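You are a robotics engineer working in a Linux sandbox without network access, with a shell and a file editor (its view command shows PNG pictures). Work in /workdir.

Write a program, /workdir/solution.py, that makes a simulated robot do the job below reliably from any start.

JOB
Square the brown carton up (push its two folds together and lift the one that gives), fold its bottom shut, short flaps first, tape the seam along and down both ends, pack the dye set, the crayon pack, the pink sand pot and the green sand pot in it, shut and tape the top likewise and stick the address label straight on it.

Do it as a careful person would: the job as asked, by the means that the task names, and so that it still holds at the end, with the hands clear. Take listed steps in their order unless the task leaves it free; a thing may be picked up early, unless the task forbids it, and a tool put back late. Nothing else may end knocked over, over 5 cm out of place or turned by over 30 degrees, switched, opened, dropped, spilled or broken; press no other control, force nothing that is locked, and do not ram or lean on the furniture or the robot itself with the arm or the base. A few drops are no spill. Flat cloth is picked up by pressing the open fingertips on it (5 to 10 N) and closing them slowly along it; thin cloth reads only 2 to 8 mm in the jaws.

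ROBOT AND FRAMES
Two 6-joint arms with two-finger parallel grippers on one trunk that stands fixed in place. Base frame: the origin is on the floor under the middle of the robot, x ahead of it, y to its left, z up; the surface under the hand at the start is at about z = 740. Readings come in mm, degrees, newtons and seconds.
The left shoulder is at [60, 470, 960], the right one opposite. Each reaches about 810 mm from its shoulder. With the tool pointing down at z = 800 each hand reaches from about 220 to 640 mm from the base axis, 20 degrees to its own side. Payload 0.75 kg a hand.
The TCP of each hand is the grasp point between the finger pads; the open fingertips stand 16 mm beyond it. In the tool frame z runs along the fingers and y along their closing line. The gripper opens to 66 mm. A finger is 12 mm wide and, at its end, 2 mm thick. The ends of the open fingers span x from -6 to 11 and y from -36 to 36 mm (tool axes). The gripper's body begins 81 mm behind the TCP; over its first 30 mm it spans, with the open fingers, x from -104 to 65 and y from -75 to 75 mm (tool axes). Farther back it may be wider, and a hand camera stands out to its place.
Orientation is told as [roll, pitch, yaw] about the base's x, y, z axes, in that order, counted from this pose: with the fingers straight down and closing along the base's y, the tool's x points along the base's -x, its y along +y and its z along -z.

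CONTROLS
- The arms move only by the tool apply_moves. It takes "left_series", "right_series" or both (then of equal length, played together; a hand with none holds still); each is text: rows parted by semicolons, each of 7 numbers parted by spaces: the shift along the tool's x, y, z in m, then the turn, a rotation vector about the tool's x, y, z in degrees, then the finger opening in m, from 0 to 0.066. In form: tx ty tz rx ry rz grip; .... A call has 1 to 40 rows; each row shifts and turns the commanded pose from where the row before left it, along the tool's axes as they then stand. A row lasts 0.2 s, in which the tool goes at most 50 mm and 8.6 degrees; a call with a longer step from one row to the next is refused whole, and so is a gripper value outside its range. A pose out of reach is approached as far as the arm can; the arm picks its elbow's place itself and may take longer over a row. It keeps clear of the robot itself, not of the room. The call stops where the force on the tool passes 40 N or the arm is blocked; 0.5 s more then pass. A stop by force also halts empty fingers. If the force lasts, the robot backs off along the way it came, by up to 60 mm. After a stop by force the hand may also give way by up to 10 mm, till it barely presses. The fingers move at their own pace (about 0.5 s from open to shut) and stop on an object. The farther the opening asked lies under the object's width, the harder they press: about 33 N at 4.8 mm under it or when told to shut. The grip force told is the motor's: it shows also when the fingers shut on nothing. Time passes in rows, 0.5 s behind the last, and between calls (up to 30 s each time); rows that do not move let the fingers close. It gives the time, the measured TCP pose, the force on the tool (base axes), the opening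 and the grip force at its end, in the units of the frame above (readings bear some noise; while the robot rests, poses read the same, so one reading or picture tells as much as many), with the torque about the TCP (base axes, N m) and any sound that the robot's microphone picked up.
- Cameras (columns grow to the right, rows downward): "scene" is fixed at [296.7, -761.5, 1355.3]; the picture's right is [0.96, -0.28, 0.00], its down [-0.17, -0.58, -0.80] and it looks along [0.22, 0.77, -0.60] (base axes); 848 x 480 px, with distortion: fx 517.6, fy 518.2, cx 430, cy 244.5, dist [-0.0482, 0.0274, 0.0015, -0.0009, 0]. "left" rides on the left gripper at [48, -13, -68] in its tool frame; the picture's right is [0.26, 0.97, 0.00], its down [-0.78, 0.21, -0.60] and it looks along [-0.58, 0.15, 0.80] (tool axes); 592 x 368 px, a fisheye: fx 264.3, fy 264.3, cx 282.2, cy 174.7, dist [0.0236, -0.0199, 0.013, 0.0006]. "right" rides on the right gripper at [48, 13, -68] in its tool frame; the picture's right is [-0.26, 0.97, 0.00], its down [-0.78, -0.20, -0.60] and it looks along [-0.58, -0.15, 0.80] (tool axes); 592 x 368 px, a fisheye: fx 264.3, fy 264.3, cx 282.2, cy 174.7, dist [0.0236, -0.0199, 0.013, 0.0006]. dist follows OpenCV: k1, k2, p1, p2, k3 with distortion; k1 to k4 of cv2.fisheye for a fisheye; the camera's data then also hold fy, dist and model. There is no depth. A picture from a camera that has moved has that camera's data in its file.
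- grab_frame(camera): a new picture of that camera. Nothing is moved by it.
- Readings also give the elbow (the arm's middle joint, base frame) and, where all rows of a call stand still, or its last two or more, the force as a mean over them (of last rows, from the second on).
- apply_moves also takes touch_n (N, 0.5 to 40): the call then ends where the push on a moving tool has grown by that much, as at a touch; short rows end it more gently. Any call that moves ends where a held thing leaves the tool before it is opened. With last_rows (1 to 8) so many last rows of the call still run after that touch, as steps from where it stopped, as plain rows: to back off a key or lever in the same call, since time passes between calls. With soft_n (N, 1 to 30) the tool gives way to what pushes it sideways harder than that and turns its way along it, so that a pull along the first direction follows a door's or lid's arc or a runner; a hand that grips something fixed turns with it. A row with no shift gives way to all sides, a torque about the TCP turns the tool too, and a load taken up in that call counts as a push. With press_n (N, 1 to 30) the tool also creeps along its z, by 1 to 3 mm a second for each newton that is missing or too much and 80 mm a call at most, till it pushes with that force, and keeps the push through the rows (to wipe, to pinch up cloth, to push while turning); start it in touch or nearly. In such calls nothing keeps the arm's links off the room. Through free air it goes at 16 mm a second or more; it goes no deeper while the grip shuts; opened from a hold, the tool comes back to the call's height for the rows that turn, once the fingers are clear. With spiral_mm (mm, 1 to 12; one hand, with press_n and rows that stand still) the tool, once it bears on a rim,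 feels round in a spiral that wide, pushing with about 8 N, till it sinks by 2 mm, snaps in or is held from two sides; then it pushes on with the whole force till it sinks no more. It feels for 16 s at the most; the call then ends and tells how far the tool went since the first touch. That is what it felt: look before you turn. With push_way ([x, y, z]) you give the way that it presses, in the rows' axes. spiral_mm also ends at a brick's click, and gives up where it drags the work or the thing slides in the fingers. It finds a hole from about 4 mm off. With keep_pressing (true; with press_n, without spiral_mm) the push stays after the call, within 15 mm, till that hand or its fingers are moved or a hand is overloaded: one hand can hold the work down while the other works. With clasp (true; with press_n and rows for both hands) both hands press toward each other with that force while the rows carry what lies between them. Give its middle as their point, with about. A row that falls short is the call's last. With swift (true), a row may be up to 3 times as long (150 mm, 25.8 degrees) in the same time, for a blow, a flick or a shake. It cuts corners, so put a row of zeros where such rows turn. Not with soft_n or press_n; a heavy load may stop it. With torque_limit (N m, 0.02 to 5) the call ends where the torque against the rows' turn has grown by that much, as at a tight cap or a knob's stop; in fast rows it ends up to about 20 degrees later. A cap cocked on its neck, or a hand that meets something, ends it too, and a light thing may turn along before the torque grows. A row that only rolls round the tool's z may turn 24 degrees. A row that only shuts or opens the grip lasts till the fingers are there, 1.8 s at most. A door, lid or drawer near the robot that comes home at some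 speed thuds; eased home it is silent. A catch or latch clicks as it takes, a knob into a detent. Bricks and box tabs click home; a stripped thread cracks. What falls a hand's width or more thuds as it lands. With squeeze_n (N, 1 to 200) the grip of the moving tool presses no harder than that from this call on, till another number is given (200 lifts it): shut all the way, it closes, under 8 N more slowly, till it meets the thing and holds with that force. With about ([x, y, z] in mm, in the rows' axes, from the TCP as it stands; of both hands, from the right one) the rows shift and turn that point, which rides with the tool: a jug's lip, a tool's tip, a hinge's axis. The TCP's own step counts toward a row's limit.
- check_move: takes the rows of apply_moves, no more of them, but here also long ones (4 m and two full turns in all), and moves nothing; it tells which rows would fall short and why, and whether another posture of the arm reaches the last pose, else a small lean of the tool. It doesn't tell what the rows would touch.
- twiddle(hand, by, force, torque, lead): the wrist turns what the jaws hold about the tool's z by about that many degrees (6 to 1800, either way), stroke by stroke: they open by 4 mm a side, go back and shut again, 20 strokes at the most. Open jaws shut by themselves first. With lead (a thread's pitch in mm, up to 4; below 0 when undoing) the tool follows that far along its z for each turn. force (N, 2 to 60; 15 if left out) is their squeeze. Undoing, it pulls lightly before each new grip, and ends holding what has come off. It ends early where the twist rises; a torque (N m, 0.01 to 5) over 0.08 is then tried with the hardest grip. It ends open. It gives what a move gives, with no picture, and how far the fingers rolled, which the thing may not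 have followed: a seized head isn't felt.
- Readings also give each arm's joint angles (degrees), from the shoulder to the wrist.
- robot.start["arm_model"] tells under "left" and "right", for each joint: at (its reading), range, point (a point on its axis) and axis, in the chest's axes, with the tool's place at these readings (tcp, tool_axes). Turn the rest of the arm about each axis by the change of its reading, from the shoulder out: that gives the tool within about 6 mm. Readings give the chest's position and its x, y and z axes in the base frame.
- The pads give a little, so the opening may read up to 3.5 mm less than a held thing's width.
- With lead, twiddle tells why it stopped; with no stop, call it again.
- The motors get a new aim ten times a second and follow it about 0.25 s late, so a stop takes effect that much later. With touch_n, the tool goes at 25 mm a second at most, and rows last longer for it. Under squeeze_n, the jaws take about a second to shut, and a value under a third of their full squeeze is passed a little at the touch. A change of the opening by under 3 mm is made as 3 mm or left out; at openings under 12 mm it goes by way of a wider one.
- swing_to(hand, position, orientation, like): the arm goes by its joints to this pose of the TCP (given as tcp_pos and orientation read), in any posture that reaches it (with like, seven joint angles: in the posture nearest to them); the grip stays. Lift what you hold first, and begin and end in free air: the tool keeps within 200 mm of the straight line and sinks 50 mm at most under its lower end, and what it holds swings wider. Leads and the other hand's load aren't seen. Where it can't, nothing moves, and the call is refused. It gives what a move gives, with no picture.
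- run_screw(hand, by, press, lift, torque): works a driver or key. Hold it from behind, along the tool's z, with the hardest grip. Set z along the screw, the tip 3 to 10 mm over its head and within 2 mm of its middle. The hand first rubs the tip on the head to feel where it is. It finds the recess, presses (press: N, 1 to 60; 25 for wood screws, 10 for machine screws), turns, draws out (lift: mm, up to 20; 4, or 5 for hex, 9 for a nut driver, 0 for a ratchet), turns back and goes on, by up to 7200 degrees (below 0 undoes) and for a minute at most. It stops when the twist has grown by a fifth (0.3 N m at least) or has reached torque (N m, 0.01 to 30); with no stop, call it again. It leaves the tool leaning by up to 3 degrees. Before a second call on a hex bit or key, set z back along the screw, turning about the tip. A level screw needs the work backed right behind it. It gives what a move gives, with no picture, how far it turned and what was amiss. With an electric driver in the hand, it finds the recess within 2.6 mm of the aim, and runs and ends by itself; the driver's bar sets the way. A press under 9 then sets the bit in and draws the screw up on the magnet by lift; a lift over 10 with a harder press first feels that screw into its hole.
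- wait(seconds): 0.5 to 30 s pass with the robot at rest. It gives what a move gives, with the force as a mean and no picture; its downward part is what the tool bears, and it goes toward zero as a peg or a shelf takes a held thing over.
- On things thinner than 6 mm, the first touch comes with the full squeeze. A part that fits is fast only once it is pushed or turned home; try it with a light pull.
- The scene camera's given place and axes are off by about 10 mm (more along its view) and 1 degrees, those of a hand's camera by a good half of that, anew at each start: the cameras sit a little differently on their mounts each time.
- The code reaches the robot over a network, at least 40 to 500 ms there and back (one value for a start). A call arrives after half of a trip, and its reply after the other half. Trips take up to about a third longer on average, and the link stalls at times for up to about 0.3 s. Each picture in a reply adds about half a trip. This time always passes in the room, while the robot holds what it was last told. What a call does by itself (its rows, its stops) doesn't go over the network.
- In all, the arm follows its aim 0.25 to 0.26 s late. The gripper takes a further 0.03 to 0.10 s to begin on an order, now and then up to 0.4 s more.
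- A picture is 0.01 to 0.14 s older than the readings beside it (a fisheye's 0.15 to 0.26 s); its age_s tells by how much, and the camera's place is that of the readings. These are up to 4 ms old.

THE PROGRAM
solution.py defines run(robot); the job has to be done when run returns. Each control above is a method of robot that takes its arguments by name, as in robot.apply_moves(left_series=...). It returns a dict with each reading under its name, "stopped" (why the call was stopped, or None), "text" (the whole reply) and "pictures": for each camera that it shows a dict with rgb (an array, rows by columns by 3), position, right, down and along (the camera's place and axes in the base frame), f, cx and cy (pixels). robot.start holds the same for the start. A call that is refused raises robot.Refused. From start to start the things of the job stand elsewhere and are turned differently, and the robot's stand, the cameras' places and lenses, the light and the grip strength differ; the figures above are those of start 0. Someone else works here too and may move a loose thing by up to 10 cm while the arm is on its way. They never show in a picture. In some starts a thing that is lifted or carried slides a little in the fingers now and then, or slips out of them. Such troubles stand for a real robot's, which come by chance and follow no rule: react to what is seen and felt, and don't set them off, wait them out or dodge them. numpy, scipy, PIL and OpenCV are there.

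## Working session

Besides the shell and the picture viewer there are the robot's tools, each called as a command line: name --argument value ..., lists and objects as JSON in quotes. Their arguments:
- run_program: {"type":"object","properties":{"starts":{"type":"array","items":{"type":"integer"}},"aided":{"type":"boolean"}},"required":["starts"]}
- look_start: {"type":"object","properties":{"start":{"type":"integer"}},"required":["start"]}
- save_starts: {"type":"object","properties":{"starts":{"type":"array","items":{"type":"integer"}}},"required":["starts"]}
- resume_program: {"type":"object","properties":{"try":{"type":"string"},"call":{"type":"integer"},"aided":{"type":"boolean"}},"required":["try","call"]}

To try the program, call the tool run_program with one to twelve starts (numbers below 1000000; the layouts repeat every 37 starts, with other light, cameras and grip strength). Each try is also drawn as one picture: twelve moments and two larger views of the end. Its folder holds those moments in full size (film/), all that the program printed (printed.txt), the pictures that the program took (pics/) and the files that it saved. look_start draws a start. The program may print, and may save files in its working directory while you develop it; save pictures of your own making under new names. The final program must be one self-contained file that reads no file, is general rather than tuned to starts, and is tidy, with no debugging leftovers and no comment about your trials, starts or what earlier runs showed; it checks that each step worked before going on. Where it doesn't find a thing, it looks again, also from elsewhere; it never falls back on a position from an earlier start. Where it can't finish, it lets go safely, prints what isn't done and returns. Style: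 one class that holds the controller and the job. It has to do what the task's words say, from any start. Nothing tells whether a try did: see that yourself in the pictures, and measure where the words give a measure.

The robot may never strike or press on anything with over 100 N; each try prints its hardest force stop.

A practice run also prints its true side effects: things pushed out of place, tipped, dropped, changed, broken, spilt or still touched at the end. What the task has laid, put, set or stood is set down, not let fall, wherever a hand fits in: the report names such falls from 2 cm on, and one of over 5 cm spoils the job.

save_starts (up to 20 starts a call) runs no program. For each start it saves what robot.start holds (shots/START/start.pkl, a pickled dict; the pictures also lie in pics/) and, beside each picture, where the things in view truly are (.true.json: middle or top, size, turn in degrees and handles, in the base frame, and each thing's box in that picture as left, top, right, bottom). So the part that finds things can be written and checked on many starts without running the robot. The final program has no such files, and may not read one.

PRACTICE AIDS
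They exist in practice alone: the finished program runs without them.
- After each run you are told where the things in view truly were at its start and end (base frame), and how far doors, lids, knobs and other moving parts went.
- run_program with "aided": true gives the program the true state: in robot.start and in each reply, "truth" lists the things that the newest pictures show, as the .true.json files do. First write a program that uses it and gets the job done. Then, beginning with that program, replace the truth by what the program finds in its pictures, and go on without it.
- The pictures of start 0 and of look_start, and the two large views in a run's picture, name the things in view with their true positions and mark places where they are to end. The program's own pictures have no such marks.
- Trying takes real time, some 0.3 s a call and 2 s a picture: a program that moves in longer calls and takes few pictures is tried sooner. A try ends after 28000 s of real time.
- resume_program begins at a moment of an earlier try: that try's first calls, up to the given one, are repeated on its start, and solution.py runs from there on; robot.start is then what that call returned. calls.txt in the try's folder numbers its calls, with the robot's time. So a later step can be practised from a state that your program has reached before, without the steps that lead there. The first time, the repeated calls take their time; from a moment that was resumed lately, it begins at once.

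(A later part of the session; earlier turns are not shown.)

```bash
cd /workdir && ls && cat sm lg2 && wc -l src/* && ./sm 085 1 "TROUBLE|NOT SEEN|FAIL" | cut -c1-200 | head -120
```

```text
__pycache__
build.sh
cal
crop.py
ctl.py
dev.py
dry.py
ed.py
gun1.py
job.py
last.sh
lay
lay.py
lg
lg2
lib.py
mklay.py
mont.py
off.py
ortho.py
ov.py
pics
plan.py
pm.py
runs
sc.py
shots
sm
solution.py
src
src_082
src_083
st
start0
steps.py
sweep.py
t.py
t2.py
v
vis.py
why.py
#!/bin/bash
# sm RUN [n]: summary lines + last n lines per start
for d in $(ls -d /workdir/runs/$1_start* | sort -V); do echo "== $(basename $d)"; grep -E "${3:-CARTON|PLACE|STATION|NOT SEEN}" $d/log.txt | cut -c1-170; tail -${2:-3} $d/log.txt | cut -c1-230; done
#!/bin/bash
# lg2 RUN_startN first last [width]
awk -v a=$2 -v b=$3 '{ if (match($0,/^\[[0-9]+/)) {n=substr($0,2,RLENGTH-1)+0}; if (n>=a && n<=b) print }' /workdir/runs/$1/log.txt | cut -c1-${4:-150}
   41 src/a_head.py
  202 src/b_geom.py
   16 src/c_init.py
  255 src/d_arm.py
   96 src/e_sight.py
  148 src/f_find.py
  214 src/g_carton.py
  224 src/h_tape.py
  244 src/i_pack.py
  161 src/j_job.py
 1601 total
== 085_start0
TROUBLE 246 stopped in row 6 (right hand): the held thing left the tool; the commanded pose is now the measured  ['lay_strip:1184', 'take_gun:1046']
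TROUBLE 283 stopped in row 29 (right hand): the held thing left the tool; the commanded pose is now the measured ['lay_strip:1185', 'tape_half:1125']
TROUBLE 505 stopped in row 6 (right hand): the held thing left the tool; the commanded pose is now the measured  ['lay_strip:1184', 'take_gun:1046']
END call 672
== 085_start3
TROUBLE 35 stopped in row 5 (left hand): the held thing left the tool; the commanded pose is now the measured o ['carry:1275']
TROUBLE 476 stopped in row 10 (right hand): the held thing left the tool; the commanded pose is now the measured ['put_gun:1069']
TROUBLE 539 stopped in row 6 (right hand): the held thing left the tool; the commanded pose is now the measured  ['lay_strip:1184', 'take_gun:1046']
END call 663
== 085_start6
TROUBLE 123 a long flap isn't in the fingers ['lock_square:887', 'pinch:858']
TROUBLE 133 the right hand can't reach [ 556. -172. 1019.] ['route:372', 'arc:349']
TROUBLE 143 the right hand can't reach [ 560. -172. 1019.] ['route:372', 'arc:349']
FAIL RuntimeError("the right hand can't reach [ 560. -172. 1019.]") ['job:13', 'go_on:94', 'erect:1569', 'persist:1463', 'check:57']
FAIL RuntimeError("the right hand can't reach [ 560. -172. 1019.]") ['job:13', 'go_on:94', 'erect:1569', 'persist:1463', 'check:57']
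== 085_start7
TROUBLE 300 the thing isn't in the fingers ['carry:1276', 'bring:1258']
END call 534
== 085_start9
TROUBLE 185 the tape gun has slid in the fingers ['sight_gun:130', 'sight_gun:1059']
TROUBLE 214 the tape gun has slid in the fingers ['sight_gun:130', 'sight_gun:1059']
TROUBLE 217 stopped in row 6 (right hand): the held thing left the tool; the commanded pose is now the measured  ['put_gun:1069']
TROUBLE 278 the tape gun has slid in the fingers ['sight_gun:130', 'sight_gun:1059']
TROUBLE 307 the tape gun has slid in the fingers ['sight_gun:130', 'sight_gun:1059']
TROUBLE 337 the tape gun has slid in the fingers ['sight_gun:130', 'sight_gun:1059']
TROUBLE 369 the tape gun has slid in the fingers ['sight_gun:130', 'sight_gun:1059']
TROUBLE 372 stopped in row 11 (right hand): the held thing left the tool; the commanded pose is now the measured ['put_gun:1069']
TROUBLE 394 the right hand can't reach [ 464. -275. 1040.] ['route:372', 'arc:349']
TROUBLE 412 the right hand can't reach [ 464. -275. 1040.] ['route:372', 'arc:349']
TROUBLE 430 the right hand can't reach [ 464. -275. 1040.] ['route:372', 'arc:349']
TROUBLE 448 the right hand can't reach [ 464. -275. 1040.] ['route:372', 'arc:349']
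TROUBLE 466 the right hand can't reach [ 464. -275. 1040.] ['route:372', 'arc:349']
TROUBLE 484 the right hand can't reach [ 464. -275. 1040.] ['route:372', 'arc:349']
FAIL RuntimeError("the tape gun can't be picked up again") ['job:13', 'go_on:94', '<lambda>:1587', 'tape:1195', 'persist:1466']
FAIL RuntimeError("the tape gun can't be picked up again") ['job:13', 'go_on:94', '<lambda>:1587', 'tape:1195', 'persist:1466']
== 085_start12
   NOT SEEN green sand pot -0.07
TROUBLE 132 stopped in row 12 (right hand): the arm was blocked (hand on something outside); the commanded pose  ['open_up:1556', 'square_up:816']
TROUBLE 147 the carton isn't where and as it should be ['find_carton:109', 'find_carton:749']
TROUBLE 175 stopped in row 13 (right hand): the arm was blocked (hand on something outside); the commanded pose  ['open_up:1556', 'square_up:816']
TROUBLE 190 the carton isn't where and as it should be ['find_carton:109', 'find_carton:749']
TROUBLE 340 the tape doesn't take ['tape_half:1138', 'dab:1109']
TROUBLE 437 the tape gun has slid in the fingers ['sight_gun:130', 'sight_gun:1059']
TROUBLE 493 the tape doesn't take ['tape_half:1138', 'dab:1109']
TROUBLE 550 the tape doesn't take ['tape_half:1138', 'dab:1109']
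TROUBLE 789 the tape doesn't run ['lay_strip:1185', 'tape_half:1146']
TROUBLE 822 the tape gun has slid in the fingers ['sight_gun:130', 'sight_gun:1059']
TROUBLE 857 the tape gun has slid in the fingers ['sight_gun:130', 'sight_gun:1059']
TROUBLE 890 the tape gun has slid in the fingers ['sight_gun:130', 'sight_gun:1059']
TROUBLE 923 the tape gun has slid in the fingers ['sight_gun:130', 'sight_gun:1059']
TROUBLE 956 the tape gun has slid in the fingers ['sight_gun:130', 'sight_gun:1059']
TROUBLE 989 the tape gun has slid in the fingers ['sight_gun:130', 'sight_gun:1059']
TROUBLE 1089 stopped in row 31 (right hand): the held thing left the tool; the commanded pose is now the measured ['lay_strip:1185', 'tape_half:1125']
TROUBLE 1148 stopped in row 23 (right hand): the held thing left the tool; the commanded pose is now the measured ['lay_strip:1185', 'tape_half:1125']
TROUBLE 1174 stopped in row 20 (right hand): the held thing left the tool; the commanded pose is now the measured ['fetch_gun:1010']
TROUBLE 1196 stopped in row 17 (right hand): the force on the tool passed its limit at 58 N (the readings are fro ['fetch_gun:1005']
TROUBLE 1218 stopped in row 17 (right hand): the force on the tool passed its limit at 52 N (the readings are fro ['fetch_gun:1005']
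FAIL RuntimeError("the right hand can't reach [ 300. -706. 1040.]") ['job:13', 'go_on:94', '<lambda>:1588', 'tape:1195', 'persist:1466']
FAIL RuntimeError("the right hand can't reach [ 300. -706. 1040.]") ['job:13', 'go_on:94', '<lambda>:1588', 'tape:1195', 'persist:1466']
== 085_start15
TROUBLE 136 the walls don't come square ['lock_square:900']
TROUBLE 227 the tape gun has slid in the fingers ['sight_gun:130', 'sight_gun:1059']
TROUBLE 257 the tape gun has slid in the fingers ['sight_gun:130', 'sight_gun:1059']
TROUBLE 288 the tape gun has slid in the fingers ['sight_gun:130', 'sight_gun:1059']
TROUBLE 317 the tape gun has slid in the fingers ['sight_gun:130', 'sight_gun:1059']
TROUBLE 347 the tape gun has slid in the fingers ['sight_gun:130', 'sight_gun:1059']
TROUBLE 380 the tape gun has slid in the fingers ['sight_gun:130', 'sight_gun:1059']
TROUBLE 410 the tape gun has slid in the fingers ['sight_gun:130', 'sight_gun:1059']
TROUBLE 502 the tape gun has slid in the fingers ['sight_gun:130', 'sight_gun:1059']
TROUBLE 564 the tape doesn't run ['lay_strip:1185', 'tape_half:1146']
TROUBLE 655 stopped in row 4 (left hand): the force on the tool passed its limit at 40 N (the readings are from  ['bring:1262', 'set_down:448']
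TROUBLE 698 stopped in row 4 (left hand): the force on the tool passed its limit at 40 N (the readings are from  ['bring:1262', 'set_down:448']
TROUBLE 772 stopped in row 18 (right hand): the force on the tool passed its limit at 40 N (the readings are fro ['fold_shorts:961', 'fold_short:908']
TROUBLE 791 stopped in row 14 (right hand): the force on the tool passed its limit at 40 N (the readings are fro ['fold_shorts:961', 'fold_short:908']
TROUBLE 810 stopped in row 15 (right hand): the force on the tool passed its limit at 40 N (the readings are fro ['fold_shorts:961', 'fold_short:908']
FAIL RuntimeError('stopped in row 15 (right hand): the force on the tool passed its limit at 40 N (the readings are from after the stop); the commanded pose is now the me
FAIL RuntimeError('stopped in row 15 (right hand): the force on the tool passed its limit at 40 N (the readings are from after the stop); the commanded pose is now the measured one') ['job:13', 'go_on
== 085_start17
TROUBLE 36 stopped in row 1 (left hand): the held thing left the tool; the commanded pose is now the measured o ['carry:1276', 'bring:1259']
TROUBLE 231 stopped in row 27 (right hand): the held thing left the tool; the commanded pose is now the measured ['lay_strip:1185', 'tape_half:1125']
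TROUBLE 291 the tape gun has slid in the fingers ['sight_gun:130', 'sight_gun:1059']
TROUBLE 320 the tape gun has slid in the fingers ['sight_gun:130', 'sight_gun:1059']
TROUBLE 353 the tape gun has slid in the fingers ['sight_gun:130', 'sight_gun:1059']
TROUBLE 358 stopped in row 3 (right hand): the held thing left the tool; the commanded pose is now the measured  ['put_gun:1072']
TROUBLE 453 the tape gun has slid in the fingers ['sight_gun:130', 'sight_gun:1059']
TROUBLE 507 stopped in row 7 (right hand): the held thing left the tool; the commanded pose is now the measured  ['put_gun:1069']
FAIL RuntimeError("the right hand can't reach [ 321. -655. 1040.]") ['job:13', 'go_on:94', '<lambda>:1587', 'tape:1196', 'recover_gun:1019']
FAIL RuntimeError("the right hand can't reach [ 321. -655. 1040.]") ['job:13', 'go_on:94', '<lambda>:1587', 'tape:1196', 'recover_gun:1019']
== 085_start20
TROUBLE 176 the tape gun has slid in the fingers ['sight_gun:130', 'sight_gun:1059']
TROUBLE 207 stopped in row 16 (right hand): the held thing left the tool; the commanded pose is now the measured ['lay_strip:1185', 'tape_half:1125']
TROUBLE 265 stopped in row 6 (right hand): the held thing left the tool; the commanded pose is now the measured  ['lay_strip:1184', 'take_gun:1046']
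TROUBLE 303 the tape gun has slid in the fingers ['sight_gun:130', 'sight_gun:1059']
TROUBLE 330 stopped in row 29 (right hand): the held thing left the tool; the commanded pose is now the measured ['lay_strip:1185', 'tape_half:1125']
TROUBLE 358 stopped in row 21 (right hand): the held thing left the tool; the commanded pose is now the measured ['fetch_gun:1012']
   NOT SEEN tape gun 0.14
   NOT SEEN tape gun 0.17
FAIL RuntimeError("the tape gun isn't to be seen") ['job:13', 'go_on:94', '<lambda>:1587', 'tape:1195', 'persist:1466']
FAIL RuntimeError("the tape gun isn't to be seen") ['job:13', 'go_on:94', '<lambda>:1587', 'tape:1195', 'persist:1466']
== 085_start22
TROUBLE 448 the tape gun has slid in the fingers ['sight_gun:130', 'sight_gun:1059']
TROUBLE 482 the tape gun has slid in the fingers ['sight_gun:130', 'sight_gun:1059']
TROUBLE 515 the tape gun has slid in the fingers ['sight_gun:130', 'sight_gun:1059']
TROUBLE 549 the tape gun has slid in the fingers ['sight_gun:130', 'sight_gun:1059']
TROUBLE 582 the tape gun has slid in the fingers ['sight_gun:130', 'sight_gun:1059']
TROUBLE 617 the tape gun has slid in the fingers ['sight_gun:130', 'sight_gun:1059']
TROUBLE 648 the tape gun has slid in the fingers ['sight_gun:130', 'sight_gun:1059']
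TROUBLE 678 the tape gun has slid in the fingers ['sight_gun:130', 'sight_gun:1059']
FAIL RuntimeError('the tape gun has slid in the fingers') ['job:13', 'go_on:94', '<lambda>:1588', 'tape:1195', 'persist:1463']
FAIL RuntimeError('the tape gun has slid in the fingers') ['job:13', 'go_on:94', '<lambda>:1588', 'tape:1195', 'persist:1463']
== 085_start46
TROUBLE 111 stopped in row 3 (right hand): the force on the tool passed its limit at 40 N (the readings are from ['fetch_gun:1012']
   NOT SEEN tape gun -0.85
   NOT SEEN tape gun -0.78
FAIL RuntimeError("the tape gun isn't to be seen") ['guntest:8', 'recover_gun:1019', 'search:719']
FAIL RuntimeError("the tape gun isn't to be seen") ['guntest:8', 'recover_gun:1019', 'search:719']
== 085_start52
TROUBLE 37 stopped in row 4 (right hand): the force on the tool passed its limit at 40 N (the readings are from ['fetch_gun:1012']
TROUBLE 65 stopped in row 3 (right hand): the force on the tool passed its limit at 40 N (the readings are from ['fetch_gun:1012']
```

```bash
cd /workdir && cat src/a_head.py src/b_geom.py src/c_init.py src/d_arm.py
```

```text
"""Makes up the carton, packs it, tapes it shut and labels it.

Lengths are in mm, angles in degrees, forces in N. A hand's pose is the place p of its fingertips and its axes R.
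The carton's axes are a (along its seam, away from the left arm) and f (out of its back wall).
"""
from itertools import product

import cv2
import numpy as np
from scipy import sparse
from scipy.spatial.transform import Rotation

X, Y, Z = np.eye(3)
O = np.zeros(3)
HANDS = ("left", "right")
OTHER = dict(zip(HANDS, HANDS[::-1]))
MIRROR = {"left": np.array([1., -1, 1]), "right": np.ones(3)}
SHOULDER = np.array([60., -470, 960])
TIP = 16                                                   # from the TCP to the fingertips
LIMITS = np.array([[-175, -104, 2, -175, -105, -175], [175, 70, 178, 175, 126, 175.]])
STIFFNESS = np.array([72., 300, 260, 70, 90, 9])           # of the joints, N m / rad
FRICTION = np.array([.12, .1, .45, .17, .23, .22])         # how far each joint trails its aim, the shoulder by its load
SAG = np.array([0, .145, .08, .28, .21, 0])                # how far each joint gives under the arm's weight, by its load
BENT = 30                                                  # the elbow's angle near full stretch

TABLE = 740.
LONG, WIDE = 113.5, 78.5                                   # from the carton's middle to the outside of its walls
FLAP = 74
SEAM = -82                                                 # the bearing of the seam that suits the hands
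RIM = {"bottom": 913.75, "top": 839.5, "open": 913.}       # height of the side that is up, once shut; of the open top flaps
GOODS = {"pink sand pot": (50, 50, 38), "green sand pot": (50, 50, 38), "dye set": (100, 50, 32), "crayon pack": (92, 52, 22)}
STOWED = {                                                 # u, v and height in the carton; the hand's lean along f, and its shift
    "crayon pack": (44, 15, 18, 1, 26, 28), "dye set": (-16, 12, 11, 1, 26, 28),
    "pink sand pot": (-9, 41, 38, 1, 12, 0), "green sand pot": (-9, -17, 38, -1, 12, 0)}
SIZES = {**GOODS, "flat carton": (374, 244, 13), "tape gun": (307, 125, 58), "label": (76, 114, 75)}
CELL = 5                                                   # of the grid on which things are searched for
COLOURS = {                                                # ranges of hue, saturation and brightness, the table's being 1
    "pink": [(-42, -12, .18, 1, .55, 9)], "green": [(100, 145, .11, 1, .4, 9)], "purple": [(245, 290, .16, 1, .3, 9)],
    "orange": [(13, 28.5, .25, 1, .6, 9), (13, 35, .56, 1, 1.25, 9)], "brown": [(24, 44, .28, .85, .3, 1.45)],
    "red or orange": [(-8, 14, .3, 1, .35, 9), (0, 35, .53, 1, .3, 9)], "tape": [(10, 40, .42, 1, .12, 1.8)],
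    "white": [(0, 360, 0, .14, 1.28, 9)], "grey": [(0, 360, 0, .055, .72, 1.22)], "dark": [(0, 360, 0, 1, 0, .5)]}


def vec(*v):
    return np.array(v, float)


def size(v):
    return float(np.linalg.norm(v))


def unit(v):
    return np.asarray(v, float) / np.linalg.norm(v, axis=-1, keepdims=True)


def sin(deg):
    return np.sin(np.radians(deg))


def cos(deg):
    return np.cos(np.radians(deg))


def wrap(deg, period=360):
    return (deg + period / 2) % period - period / 2


def turn(rotvec):
    """The matrix of a rotation vector in degrees."""
    return cv2.Rodrigues(np.radians(rotvec))[0]


def turn_of(R):
    return Rotation.from_matrix(R).as_rotvec(degrees=True)


def heading(deg):
    return vec(cos(deg), sin(deg), 0)


def bearing(v):
    return float(np.degrees(np.arctan2(v[1], v[0])))


def frame(z, x):
    """Tool axes with the fingers along z and the camera's side toward x."""
    y = unit(np.cross(z, x))
    return np.column_stack([np.cross(y, unit(z)), y, unit(z)])


def lean(way, deg, side=1):
    """Fingers down, pointing deg toward way and closing across it; the camera trails (side 1) or leads (-1)."""
    return frame(sin(deg) * way - cos(deg) * Z, -side * (cos(deg) * way + sin(deg) * Z))


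def goal(p=None, R=None, grip=None, push=None):
    """A waypoint of one hand; what is left out stays as it was."""
    return {k: v for k, v in dict(p=p, R=R, grip=grip, push=push).items() if v is not None}


def forward(hand, q):
    """Fingertips, tool axes, elbow and wrist at the joint angles q."""
    m = MIRROR[hand]
    R = turn(q[0] * Z) @ turn(q[1] * Y)
    elbow = SHOULDER + R @ vec(60, 0, 300)
    R = R @ turn(q[2] * Y)
    wrist = elbow + 300 * R[:, 2]
    R = R @ turn(q[3] * Z) @ turn(q[4] * Y) @ turn(q[5] * Z)
    return m * (wrist + (200 + TIP) * R[:, 2]), m[:, None] * R * m, m * elbow, m * wrist


def inverse(hand, p, R):
    """The joint angles for a pose, with the wrist bent down and bent up; none if it is out of reach."""
    m = MIRROR[hand]
    R = m[:, None] * R * m
    w = m * p - (200 + TIP) * R[:, 2] - SHOULDER
    upper, fore, d = np.hypot(60, 300), 300., size(w)
    if not 50 < d < upper + fore - 1.5:
        return []
    crook = np.degrees(np.arctan2(60, 300))
    q1 = bearing(w)
    q2 = np.degrees(np.arccos(w[2] / d) - np.arccos((upper ** 2 + d ** 2 - fore ** 2) / (2 * upper * d))) - crook
    q3 = np.degrees(np.arccos((d ** 2 - upper ** 2 - fore ** 2) / (2 * upper * fore))) + crook
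    W = (turn(q1 * Z) @ turn((q2 + q3) * Y)).T @ R
    q4, q5, q6 = bearing(W[:, 2]), np.degrees(np.arccos(np.clip(W[2, 2], -1, 1))), bearing((-W[2, 0], W[2, 1]))
    return [vec(q1, q2, q3, q4, q5, q6), vec(q1, q2, q3, wrap(q4 + 180), -q5, wrap(q6 + 180))]


def jacobian(hand, q, lever=O):
    """Shift (mm) of a point that rides with the hand, and turn of the tool (degrees), for a degree of each joint."""
    m = MIRROR[hand]
    p, R, elbow, wrist = forward(hand, q)
    fore = turn(q[0] * Z) @ turn((q[1] + q[2]) * Y)
    axes = vec(Z, fore[:, 1], fore[:, 1], fore[:, 2], fore @ turn(q[3] * Z) @ Y, m * R[:, 2]) * m * m[1]
    arms = p + R @ lever - vec(m * SHOULDER, m * SHOULDER, elbow, wrist, wrist, wrist)
    return np.vstack([np.radians(np.cross(axes, arms)).T, axes.T])


def spare(q):
    """How far the joints are from their nearest limit."""
    return min((q - LIMITS[0]).min(), (LIMITS[1] - q).min()) - 4


def bend_of(view, angle):
    """The factor by which a fisheye stretches an angle (radians) off its axis."""
    return 1 + sum(k * angle ** (2 * i + 2) for i, k in enumerate(view["dist"]))


def pixels(view, lines):
    """Where sight lines, in the camera's axes, lie in its picture."""
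    out = np.hypot(lines[..., 0], lines[..., 1]) + 1e-9
    angle = np.arctan2(out, lines[..., 2])
    return lines[..., :2] * (view["f"] * angle * bend_of(view, np.minimum(angle, 1.3)) / out)[..., None] + (view["cx"], view["cy"])


def sight_lines(view, points):
    flat = (points - (view["cx"], view["cy"])) / view["f"]
    angle = out = np.hypot(*flat.T) + 1e-9
    for _ in range(8):
        angle = out / bend_of(view, angle)
    return np.column_stack([flat * (np.sin(angle) / out)[:, None], np.cos(angle)])


def block(p, yaw, dims, **more):
    """A cuboid with the middle of its underside at p."""
    return dict(p=p, yaw=yaw, dims=vec(*dims), **more)


def corners(b, count=2):
    """Points of a block: its corners, or a finer grid."""
    grid = np.stack(np.meshgrid(*[np.linspace(-.5, .5, count)] * 2, (0, 1)), -1).reshape(-1, 3)
    return b["p"] + grid * b["dims"] @ turn(b["yaw"] * Z).T


def box(u0, u1, v0, v1, w0, w1):
    return vec(*[(u, v, w) for u in (u0, u1) for v in (v0, v1) for w in (w0, w1)])


def drum(u, v, radius, w0, w1):
    return vec(*[(u + radius * cos(t), v + radius * sin(t), w) for t in range(0, 360, 20) for w in (w0, w1)])


def tube(slant, low, high):
    """The carton's four walls, about the middle of the back one."""
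    ring = vec((112, 0), (-112, 0), (-112 - 150 * cos(slant), -155 * sin(slant)), (112 - 150 * cos(slant), -155 * sin(slant)))
    return vec(*[[(*ring[k], z) for k in (i - 1, i) for z in (low, high)] for i in range(4)])


def carton_parts(form, angle):
    """The carton from its middle on the table: lying or standing with walls aslant, or square with its long flaps raised."""
    if form == "lying":
        return (tube(angle, -122, 122) + (150 * cos(angle), 155 * sin(angle) + 2, 0))[..., [0, 2, 1]]
    if form == "standing":
        return tube(angle, 0, 246) + (0, 77, 0)
    high, inner = RIM[form] - TABLE, max(77 - FLAP * cos(angle), 0)
    return [np.vstack([box(-LONG, LONG, -WIDE, WIDE, 0, high), box(-109, 109, -inner, inner, high, high + FLAP * sin(angle))])]


def lain(points, roll, pitch, height):
    return points @ turn(-roll * X) @ turn(-pitch * Y) + height * Z


def floor_grid(height):
    return np.stack(np.broadcast_arrays(np.arange(150, 800, CELL)[:, None], np.arange(-800, 620, CELL), height), -1)


def gap(points, blocks):
    """How near the points come to the blocks; below 0, how far they lie within."""
    nearest = np.inf
    for b in blocks:
        out = np.abs((points - b["p"]) @ turn(b["yaw"] * Z) - b["dims"] * Z / 2) - b["dims"] / 2
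        nearest = min(nearest, (np.linalg.norm(np.maximum(out, 0), axis=1) + np.minimum(out[:, :2].max(1), 0) * (out[:, 2] <= 0)).min())
    return nearest


def fingers(opening):
    """Points on the outside of the fingers, in the tool's axes."""
    return vec(*[(x, side * (opening / 2 + 2 + .38 * h), -h) for h in (0, 15, 30, 50, 75)
                 for x in (-6 - .29 * h, 11 + .23 * h) for side in (-1, 1)])


BODY = np.vstack([corners(block(vec(-8, 0, -125), 0, (55, 154, 30)), 4),       # the fingers' rail
                  corners(block(vec(45, 0, -115), 0, (40, 52, 25))),           # the hand's camera
                  corners(block(vec(-74, 0, -165), 0, (77, 60, 53)), 3)])      # the bracket opposite
WRIST = np.vstack([drum(0, 0, 38, -h - 25, -h)[::5] for h in (150, 200)])
GUN_AXES = lean(X, 37).T                                                       # of the held tape gun, in the tool's axes
ROLLER = vec(180, -33, 20)                                                     # from the fingertips, in the gun's axes
TAPE = [drum(0, 0, 12.5, -24, 24), drum(-108, 58, 50, -24, 24),                # on the gun, from its roller
        np.vstack([drum(0, 0, 10, -24, 24), drum(-71, 88, 1, -24, 24)])]
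GUN = [drum(32.5, 8.5, 50.5, -24, 23), box(-153, -20, -26, -7.5, -15, 15),     # roll, handle and loose tape, from its middle
       np.vstack([drum(70, 38, 1, -24, 21), drum(141, -50, 10, -24, 21)])]
GUN_BACK = [np.maximum(GUN[0], (-99, 26, -99)), np.minimum(GUN[1], (-44, 99, 99)), GUN[2]]     # what its plate leaves to be seen
FLAT = (0, 0, 29)                                                              # how a thing lies: its roll, pitch and height
GUN_LIES = FLAT, (-90, -20.5, 49), (-90, 48, 85), (90, -7, 45), (180, 0, 28)
LOOKS = {                                                                      # colour, its height, and convex parts that show it
    "pink sand pot": ("pink", 36, {FLAT: [drum(0, 0, 24, 0, 38)]}),
    "green sand pot": ("green", 36, {FLAT: [drum(0, 0, 24, 0, 38)]}),
    "dye set": ("purple", 30, {FLAT: [box(-50, 50, -25, 25, 0, 32)]}),
    "crayon pack": ("orange", 20, {FLAT: [box(-46, 46, -26, 26, 0, 22)]}),
    "flat carton": ("brown", 10, {FLAT: [box(-187, 187, -122, 122, 2, 10)]}),
    "tape gun": ("red or orange", 46, {lie: [lain(part, *lie) for part in (GUN_BACK if lie[0] == 180 else GUN)] for lie in GUN_LIES}),
    "label": ("white", 75, {FLAT: [box(-38, 38, -57, 57, 75, 75)]})}
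DECK = block(vec(-125, 0, 0), 0, (600, 1400, 830))


class Packer:
    """The controller and the job."""

    def __init__(self, robot):
        self.robot, self.reply, self.heard = robot, robot.start, ""
        self.error = {h: np.zeros(12) for h in HANDS}          # joint offsets, then the camera's shift and turn
        self.trim = {h: np.zeros(6) for h in HANDS}
        self.lever = {h: O for h in HANDS}                     # where a push acts, in the tool's axes
        self.state = {h: dict(grip=66.) for h in HANDS}
        self.slant, self.trouble = 2, ""                       # of the carton's walls; what last went wrong
        self.aim, self.unsure, self.things, self.grey, self.gun_home = {}, set(), {}, {}, None
        self.trail, self.creased = [], False                   # the held tape gun's way out; whether the back flap is folded
        for h in HANDS:
            self.resync(h)

    # ------------------------------------------------------------------ arms

    def call(self, name, **args):
        try:
            reply = getattr(self.robot, name)(**args)
        except self.robot.Refused as refusal:
            self.halt(refusal)
        if "left_tcp_pos" in reply:
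            self.reply = reply
        self.heard += str(reply.get("heard", ""))
        return reply

    def halt(self, why):
        """A stop sets the aims of both arms anew."""
        for hand in HANDS:
            self.resync(hand)
        raise RuntimeError(why)

    def read_joints(self, hand):
        return np.delete(vec(*self.reply[hand + "_joint angles"]), 2)

    def pose(self, hand):
        """Where the hand truly is, as far as the calibration knows."""
        return forward(hand, self.read_joints(hand) + self.error[hand][:6])[:2]

    def opening(self, hand):
        return self.reply[hand + "_grip_width"]

    def force(self, hand):
        return vec(*self.reply[hand + "_wrist_force"])

    def want(self, hand):
        return self.state[hand]["p"]

    def lack(self, hand):
        return size(self.pose(hand)[0] - self.want(hand))

    def resync(self, hand):
        """After a stop the arm's aim is only roughly known: it holds the hand where it stands."""
        q = self.read_joints(hand) + self.error[hand][:6]
        self.state[hand].update(zip("pR", forward(hand, q)), q=q, push=O, way=np.zeros(6))
        self.trim[hand] = np.zeros(6)
        self.aim[hand] = self.aim_for(hand, self.state[hand])
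        self.unsure.add(hand)

    def take_aim(self, hand):
        """In free air, tells the arm outright the aim that it is thought to have."""
        p, R = self.aim[hand]
        angles = Rotation.from_matrix(R * vec(-1, 1, -1)).as_euler("xyz", degrees=True)
        self.call("swing_to", hand=hand, position=p.tolist(), orientation=angles.tolist(), like=self.reply[hand + "_joint angles"])
        self.unsure.discard(hand)

    def solve(self, hand, p, R, near=None, bend=0):
        """Joint angles within the limits for a pose, nearest to near; bend picks the wrist's side. None if there are none."""
        near = self.state[hand]["q"] if near is None else near
        found = [q for q in inverse(hand, p, R) if spare(q) > 0 and q[4] * bend >= 0]
        return min(found, key=lambda q: np.abs(q - near)[3:].sum(), default=None)

    def follow(self, hand, p, R, near):
        """Joint angles for a pose that the arm comes to smoothly from near."""
        found = [near + wrap(q - near) for q in inverse(hand, p, R)]
        return min(found, key=lambda q: np.abs(q - near)[3:].sum(), default=None)

    def line(self, hand, a, b, rows):
        """Joint angles along the straight way from state a to state b; the wrist rolls the way that its limits allow."""
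        D = a["R"].T @ b["R"]
        axis = np.cross(Z, D[:, 2])
        swing = unit(axis) * np.degrees(np.arctan2(size(axis), D[2, 2])) if size(axis) > 1e-8 else O
        short = turn_of(turn(-swing) @ D)[2]
        for roll in (short, short - np.copysign(360, short))[:1 + (abs(short) > 60)]:
            path = [a["q"]]
            for t in np.arange(1, rows + 1) / rows:
                q = self.follow(hand, a["p"] + (b["p"] - a["p"]) * t, a["R"] @ turn(swing * t) @ turn(roll * t * Z), path[-1])
                if q is None or spare(q) < -2:
                    break
                path.append(q)
            else:
                return path
        return self.arc(hand, a, b, rows, 0)

    def steady(self, path):
        """Whether the wrist keeps away from its straight posture, where its joints would whirl."""
        return min(abs(q[4]) for q in path) > 10

    def arc(self, hand, a, b, rows, bend):
        """Joint angles along a way on which the working point goes straight and the wrist turns evenly, but not while straight."""
        q = self.solve(hand, b["p"], b["R"], a["q"], bend)
        if q is None:
            raise RuntimeError(f"the {hand} hand can't reach {np.round(b['p'])}")
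        path, lever = np.linspace(a["q"], q, rows + 1), self.lever[hand]
        if a["q"][4] * q[4] < 0:
            pace = np.cumsum(np.clip(abs(path[1:, 4] + path[:-1, 4]) / 24 - .5, .05, 1))
            path[1:, 3::2] = path[0, 3::2] + np.outer(pace / pace[-1], (q - path[0])[3::2])
        for q, point in zip(path[1:-1], np.linspace(a["p"] + a["R"] @ lever, b["p"] + b["R"] @ lever, rows + 1)[1:]):
            for _ in range(6):
                p, R = forward(hand, q)[:2]
                J = jacobian(hand, q, lever)[:3, :3]
                q[:3] += np.linalg.solve(J.T @ J + np.eye(3), J.T @ (point - p - R @ lever))
                q[2] = max(q[2], min(a["q"][2], path[-1][2], BENT))
        return list(path)

    def plan(self, paths, step=35., spin=7., fly=None):
        """The states of the hands row by row. With fly (the wrist's bend, or 0) the arms go by their joints."""
        paths = {h: [p] if isinstance(p, dict) else p for h, p in paths.items()}
        states = {h: [self.state[h]] for h in paths}
        for i in range(max(map(len, paths.values()))):
            ends = {h: (states[h][-1], {**states[h][-1], **(p[i] if i < len(p) else {})}) for h, p in paths.items()}

            straight = {h: fly is None and self.steady(self.line(h, *ends[h], 8)) for h in paths}

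            def route(h, n):
                return self.line(h, *ends[h], n) if straight[h] else self.arc(h, *ends[h], n, fly or 0)

            rows = 1
            for h, (a, b) in ends.items():
                qs = route(h, 8)
                poses = [forward(h, q)[:2] for q in qs]
                rows = max(rows, size(b["push"] - a["push"]) / 5, np.abs(np.diff(qs, axis=0)).max() * 8 / (2 * spin),
                           *(8 * max(size(p1 - p0) / step, size(turn_of(R0.T @ R1)) / spin)
                             for (p0, R0), (p1, R1) in zip(poses, poses[1:])))
            rows = int(np.ceil(rows - 1e-3))
            for h, (a, b) in ends.items():
                for k, q in enumerate(route(h, rows)[1:], 1):
                    last = states[h][-1]
                    states[h].append(dict(zip("pR", forward(h, q)), q=q, grip=b["grip"],
                                          push=a["push"] + (b["push"] - a["push"]) * k / rows,
                                          way=np.clip(last["way"] + (q - last["q"]) / .12, -1, 1)))
        return {h: s[1:] for h, s in states.items()}

    def aim_for(self, hand, state):
        """The aim that brings the soft, offset joints to a state and makes the hand push as it says."""
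        load = jacobian(hand, state["q"], -130 * Z)[2]
        q = state["q"] - self.error[hand][:6] + self.trim[hand] + SAG * load + state["way"] * FRICTION * vec(1, abs(load[1]), 1, 1, 1, 1)
        if state["push"].any():
            torque = np.degrees(jacobian(hand, state["q"], self.lever[hand])[:3].T @ state["push"])
            q = q + np.degrees(torque / 1000 / STIFFNESS)
        p, R = forward(hand, q)[:2]
        return p - TIP * R[:, 2], R

    def move(self, left=None, right=None, step=35., spin=7., fly=None, hold=0, tries=3):
        """Takes the hands through their waypoints. A stop on the way is an error; a flight that goes astray is planned anew."""
        states = self.plan({h: p for h, p in zip(HANDS, (left, right)) if p is not None}, step, spin, fly)
        rows, last = [], dict(self.aim)
        for now in zip(*(s + s[-1:] * hold for s in states.values())):
            now = dict(zip(states, now))
            aims = {h: self.aim_for(h, s) for h, s in now.items()}
            steps = {h: (p - last[h][0], turn_of(last[h][1].T @ R)) for h, (p, R) in aims.items()}
            parts = 1 + int(max(max(size(d) / 49, size(r) / 8.4) for d, r in steps.values()))
            for t in np.arange(1, parts + 1) / parts:
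                rows.append({h: (last[h][0] + d * t, last[h][1] @ turn(r * t), now[h]) for h, (d, r) in steps.items()})
            last.update(aims)
        for first in range(0, len(rows), 40):
            series = {}
            for h in states:
                text = []
                for p, R, self.state[h] in (row[h] for row in rows[first:first + 40]):
                    p0, R0 = self.aim[h]
                    numbers = (*R0.T @ (p - p0) / 1000, *turn_of(R0.T @ R), self.state[h]["grip"] / 1000)
                    text.append(" ".join(f"{v:.6f}" for v in numbers))
                    self.aim[h] = p, R
                series[h + "_series"] = ";".join(text)
            reply = self.call("apply_moves", **series)
            short = [k for k in reply if "out of reach" in k]
            if short and not reply["stopped"] and fly is not None and tries > 1:
                for h in states:
                    self.resync(h)
                    self.take_aim(h)
                return self.move(left, right, step, spin, fly, hold, tries - 1)
            if reply["stopped"] or short:
                self.halt(reply["stopped"] or short[0])
        for h in states:
            self.state[h]["q"] = self.follow(h, self.want(h), self.state[h]["R"], self.read_joints(h))

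    def go(self, hand, *path, **options):
        self.move(**{hand: list(path)}, **options)

    def ease_off(self, hand):
        """Lifts fingertips that bear on the table just clear of it."""
        for _ in range(3):
            if self.force(hand)[2] > 12:
                self.go(hand, goal(self.want(hand) + 2.5 * Z))

    def set_down(self, hand, p):
        """Lowers what a hand holds to p; if it has slid in the fingers, it may land a little sooner."""
        try:
            self.go(hand, goal(p, push=O), step=7, hold=1)
        except RuntimeError as trouble:
            self.check(size(self.want(hand) - p) < 35, trouble)

    def wait_for(self, done, seconds):
        for _ in range(int(seconds / 1.5)):
            if done():
                break
            self.call("wait", seconds=1.2)
        return done()

    def settle(self, *hands, tolerance=1.5):
        """Takes up what the hands, in free air, still lack of their places."""
        weight = vec(1, 1, 1, 3, 3, 3)
        for _ in range(3):
            off = [h for h in hands if self.lack(h) > tolerance]
            if not off:
                break
            for h in off:
                (p, R), state = self.pose(h), self.state[h]
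                J = jacobian(h, state["q"]) * weight[:, None]
                lack = np.linalg.solve(J.T @ J + np.eye(6), J.T @ (np.r_[state["p"] - p, turn_of(state["R"] @ R.T)] * weight))
                big = np.abs(lack) > .08
                self.trim[h] = np.clip(self.trim[h] + lack * big, -1.5, 1.5)
                state["way"] = np.where(big, np.sign(lack), state["way"])
            self.move(**{h: goal() for h in off}, hold=1)
            tolerance += .7

    def reaches(self, hand, p, R, bend=0):
        """Whether the hand gets to a pose with its elbow still bent and its wrist off the robot's deck."""
        q = self.solve(hand, p, R, bend=bend)
        if q is None or q[2] < BENT:
            return False
        wrist = forward(hand, q)[3]
        return gap(p + BODY @ R.T, [DECK]) > 18 and (wrist[0] > 215 or wrist[2] > 885)

    def ease(self, hand, obstacles, *poses):
        """How well a hand gets to some poses, by its room and by its joints' reserve; below 0 if it hardly does."""
        if not all(self.reaches(hand, g["p"], g["R"], 1) for g in poses):
            return -99
        joints = [self.solve(hand, g["p"], g["R"], bend=1) for g in poses]
        room = min(gap(g["p"] + np.vstack([fingers(g["grip"]), BODY, WRIST]) @ g["R"].T, obstacles) for g in poses)
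        reserve = min(min(q[2] - BENT, spare(q) - 3, q[4] - 14, 25) for q in joints)
        unwinds = np.ptp(joints, axis=0).max() > 220
        return min(room - 4, 12) + reserve / 5 - 50 * (room < 4) - 14 * (reserve < 0) - 30 * unwinds

    def fly(self, left=None, right=None, over=None, bend=1, **options):
        """Takes hands far through free air: up to the height over, across, and down to their goals."""
        goals = {h: g for h, g in zip(HANDS, (left, right)) if g is not None}
        path = {h: [g] for h, g in goals.items()}
        if over:
            for h, g in goals.items():
                self.trim[h] = np.zeros(6)
                path[h] = [self.raised(h, self.state[h], over), self.raised(h, g, over), g]
            self.move(**{h: goal(p[0]["p"], p[0]["R"], push=O) for h, p in path.items()}, fly=0)
            path = {h: p[1:] for h, p in path.items()}
            for h in goals:
                if h in self.unsure or self.lack(h) > 12:
                    self.take_aim(h)
        self.move(**path, fly=bend, **options)

    def raised(self, hand, pose, height):
        """A pose lifted to a height, and drawn toward the shoulder as far as the arm needs."""
        p = vec(*pose["p"][:2], max(pose["p"][2], height))
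        wrist = p - (200 + TIP) * pose["R"][:, 2] - MIRROR[hand] * SHOULDER
        excess = size(wrist[:2]) - np.sqrt(597 ** 2 - wrist[2] ** 2)
        if excess > 0 and p[2] > pose["p"][2]:
            p[:2] -= unit(wrist[:2]) * excess
        return goal(p, pose["R"], pose.get("grip"), pose.get("push"))
```

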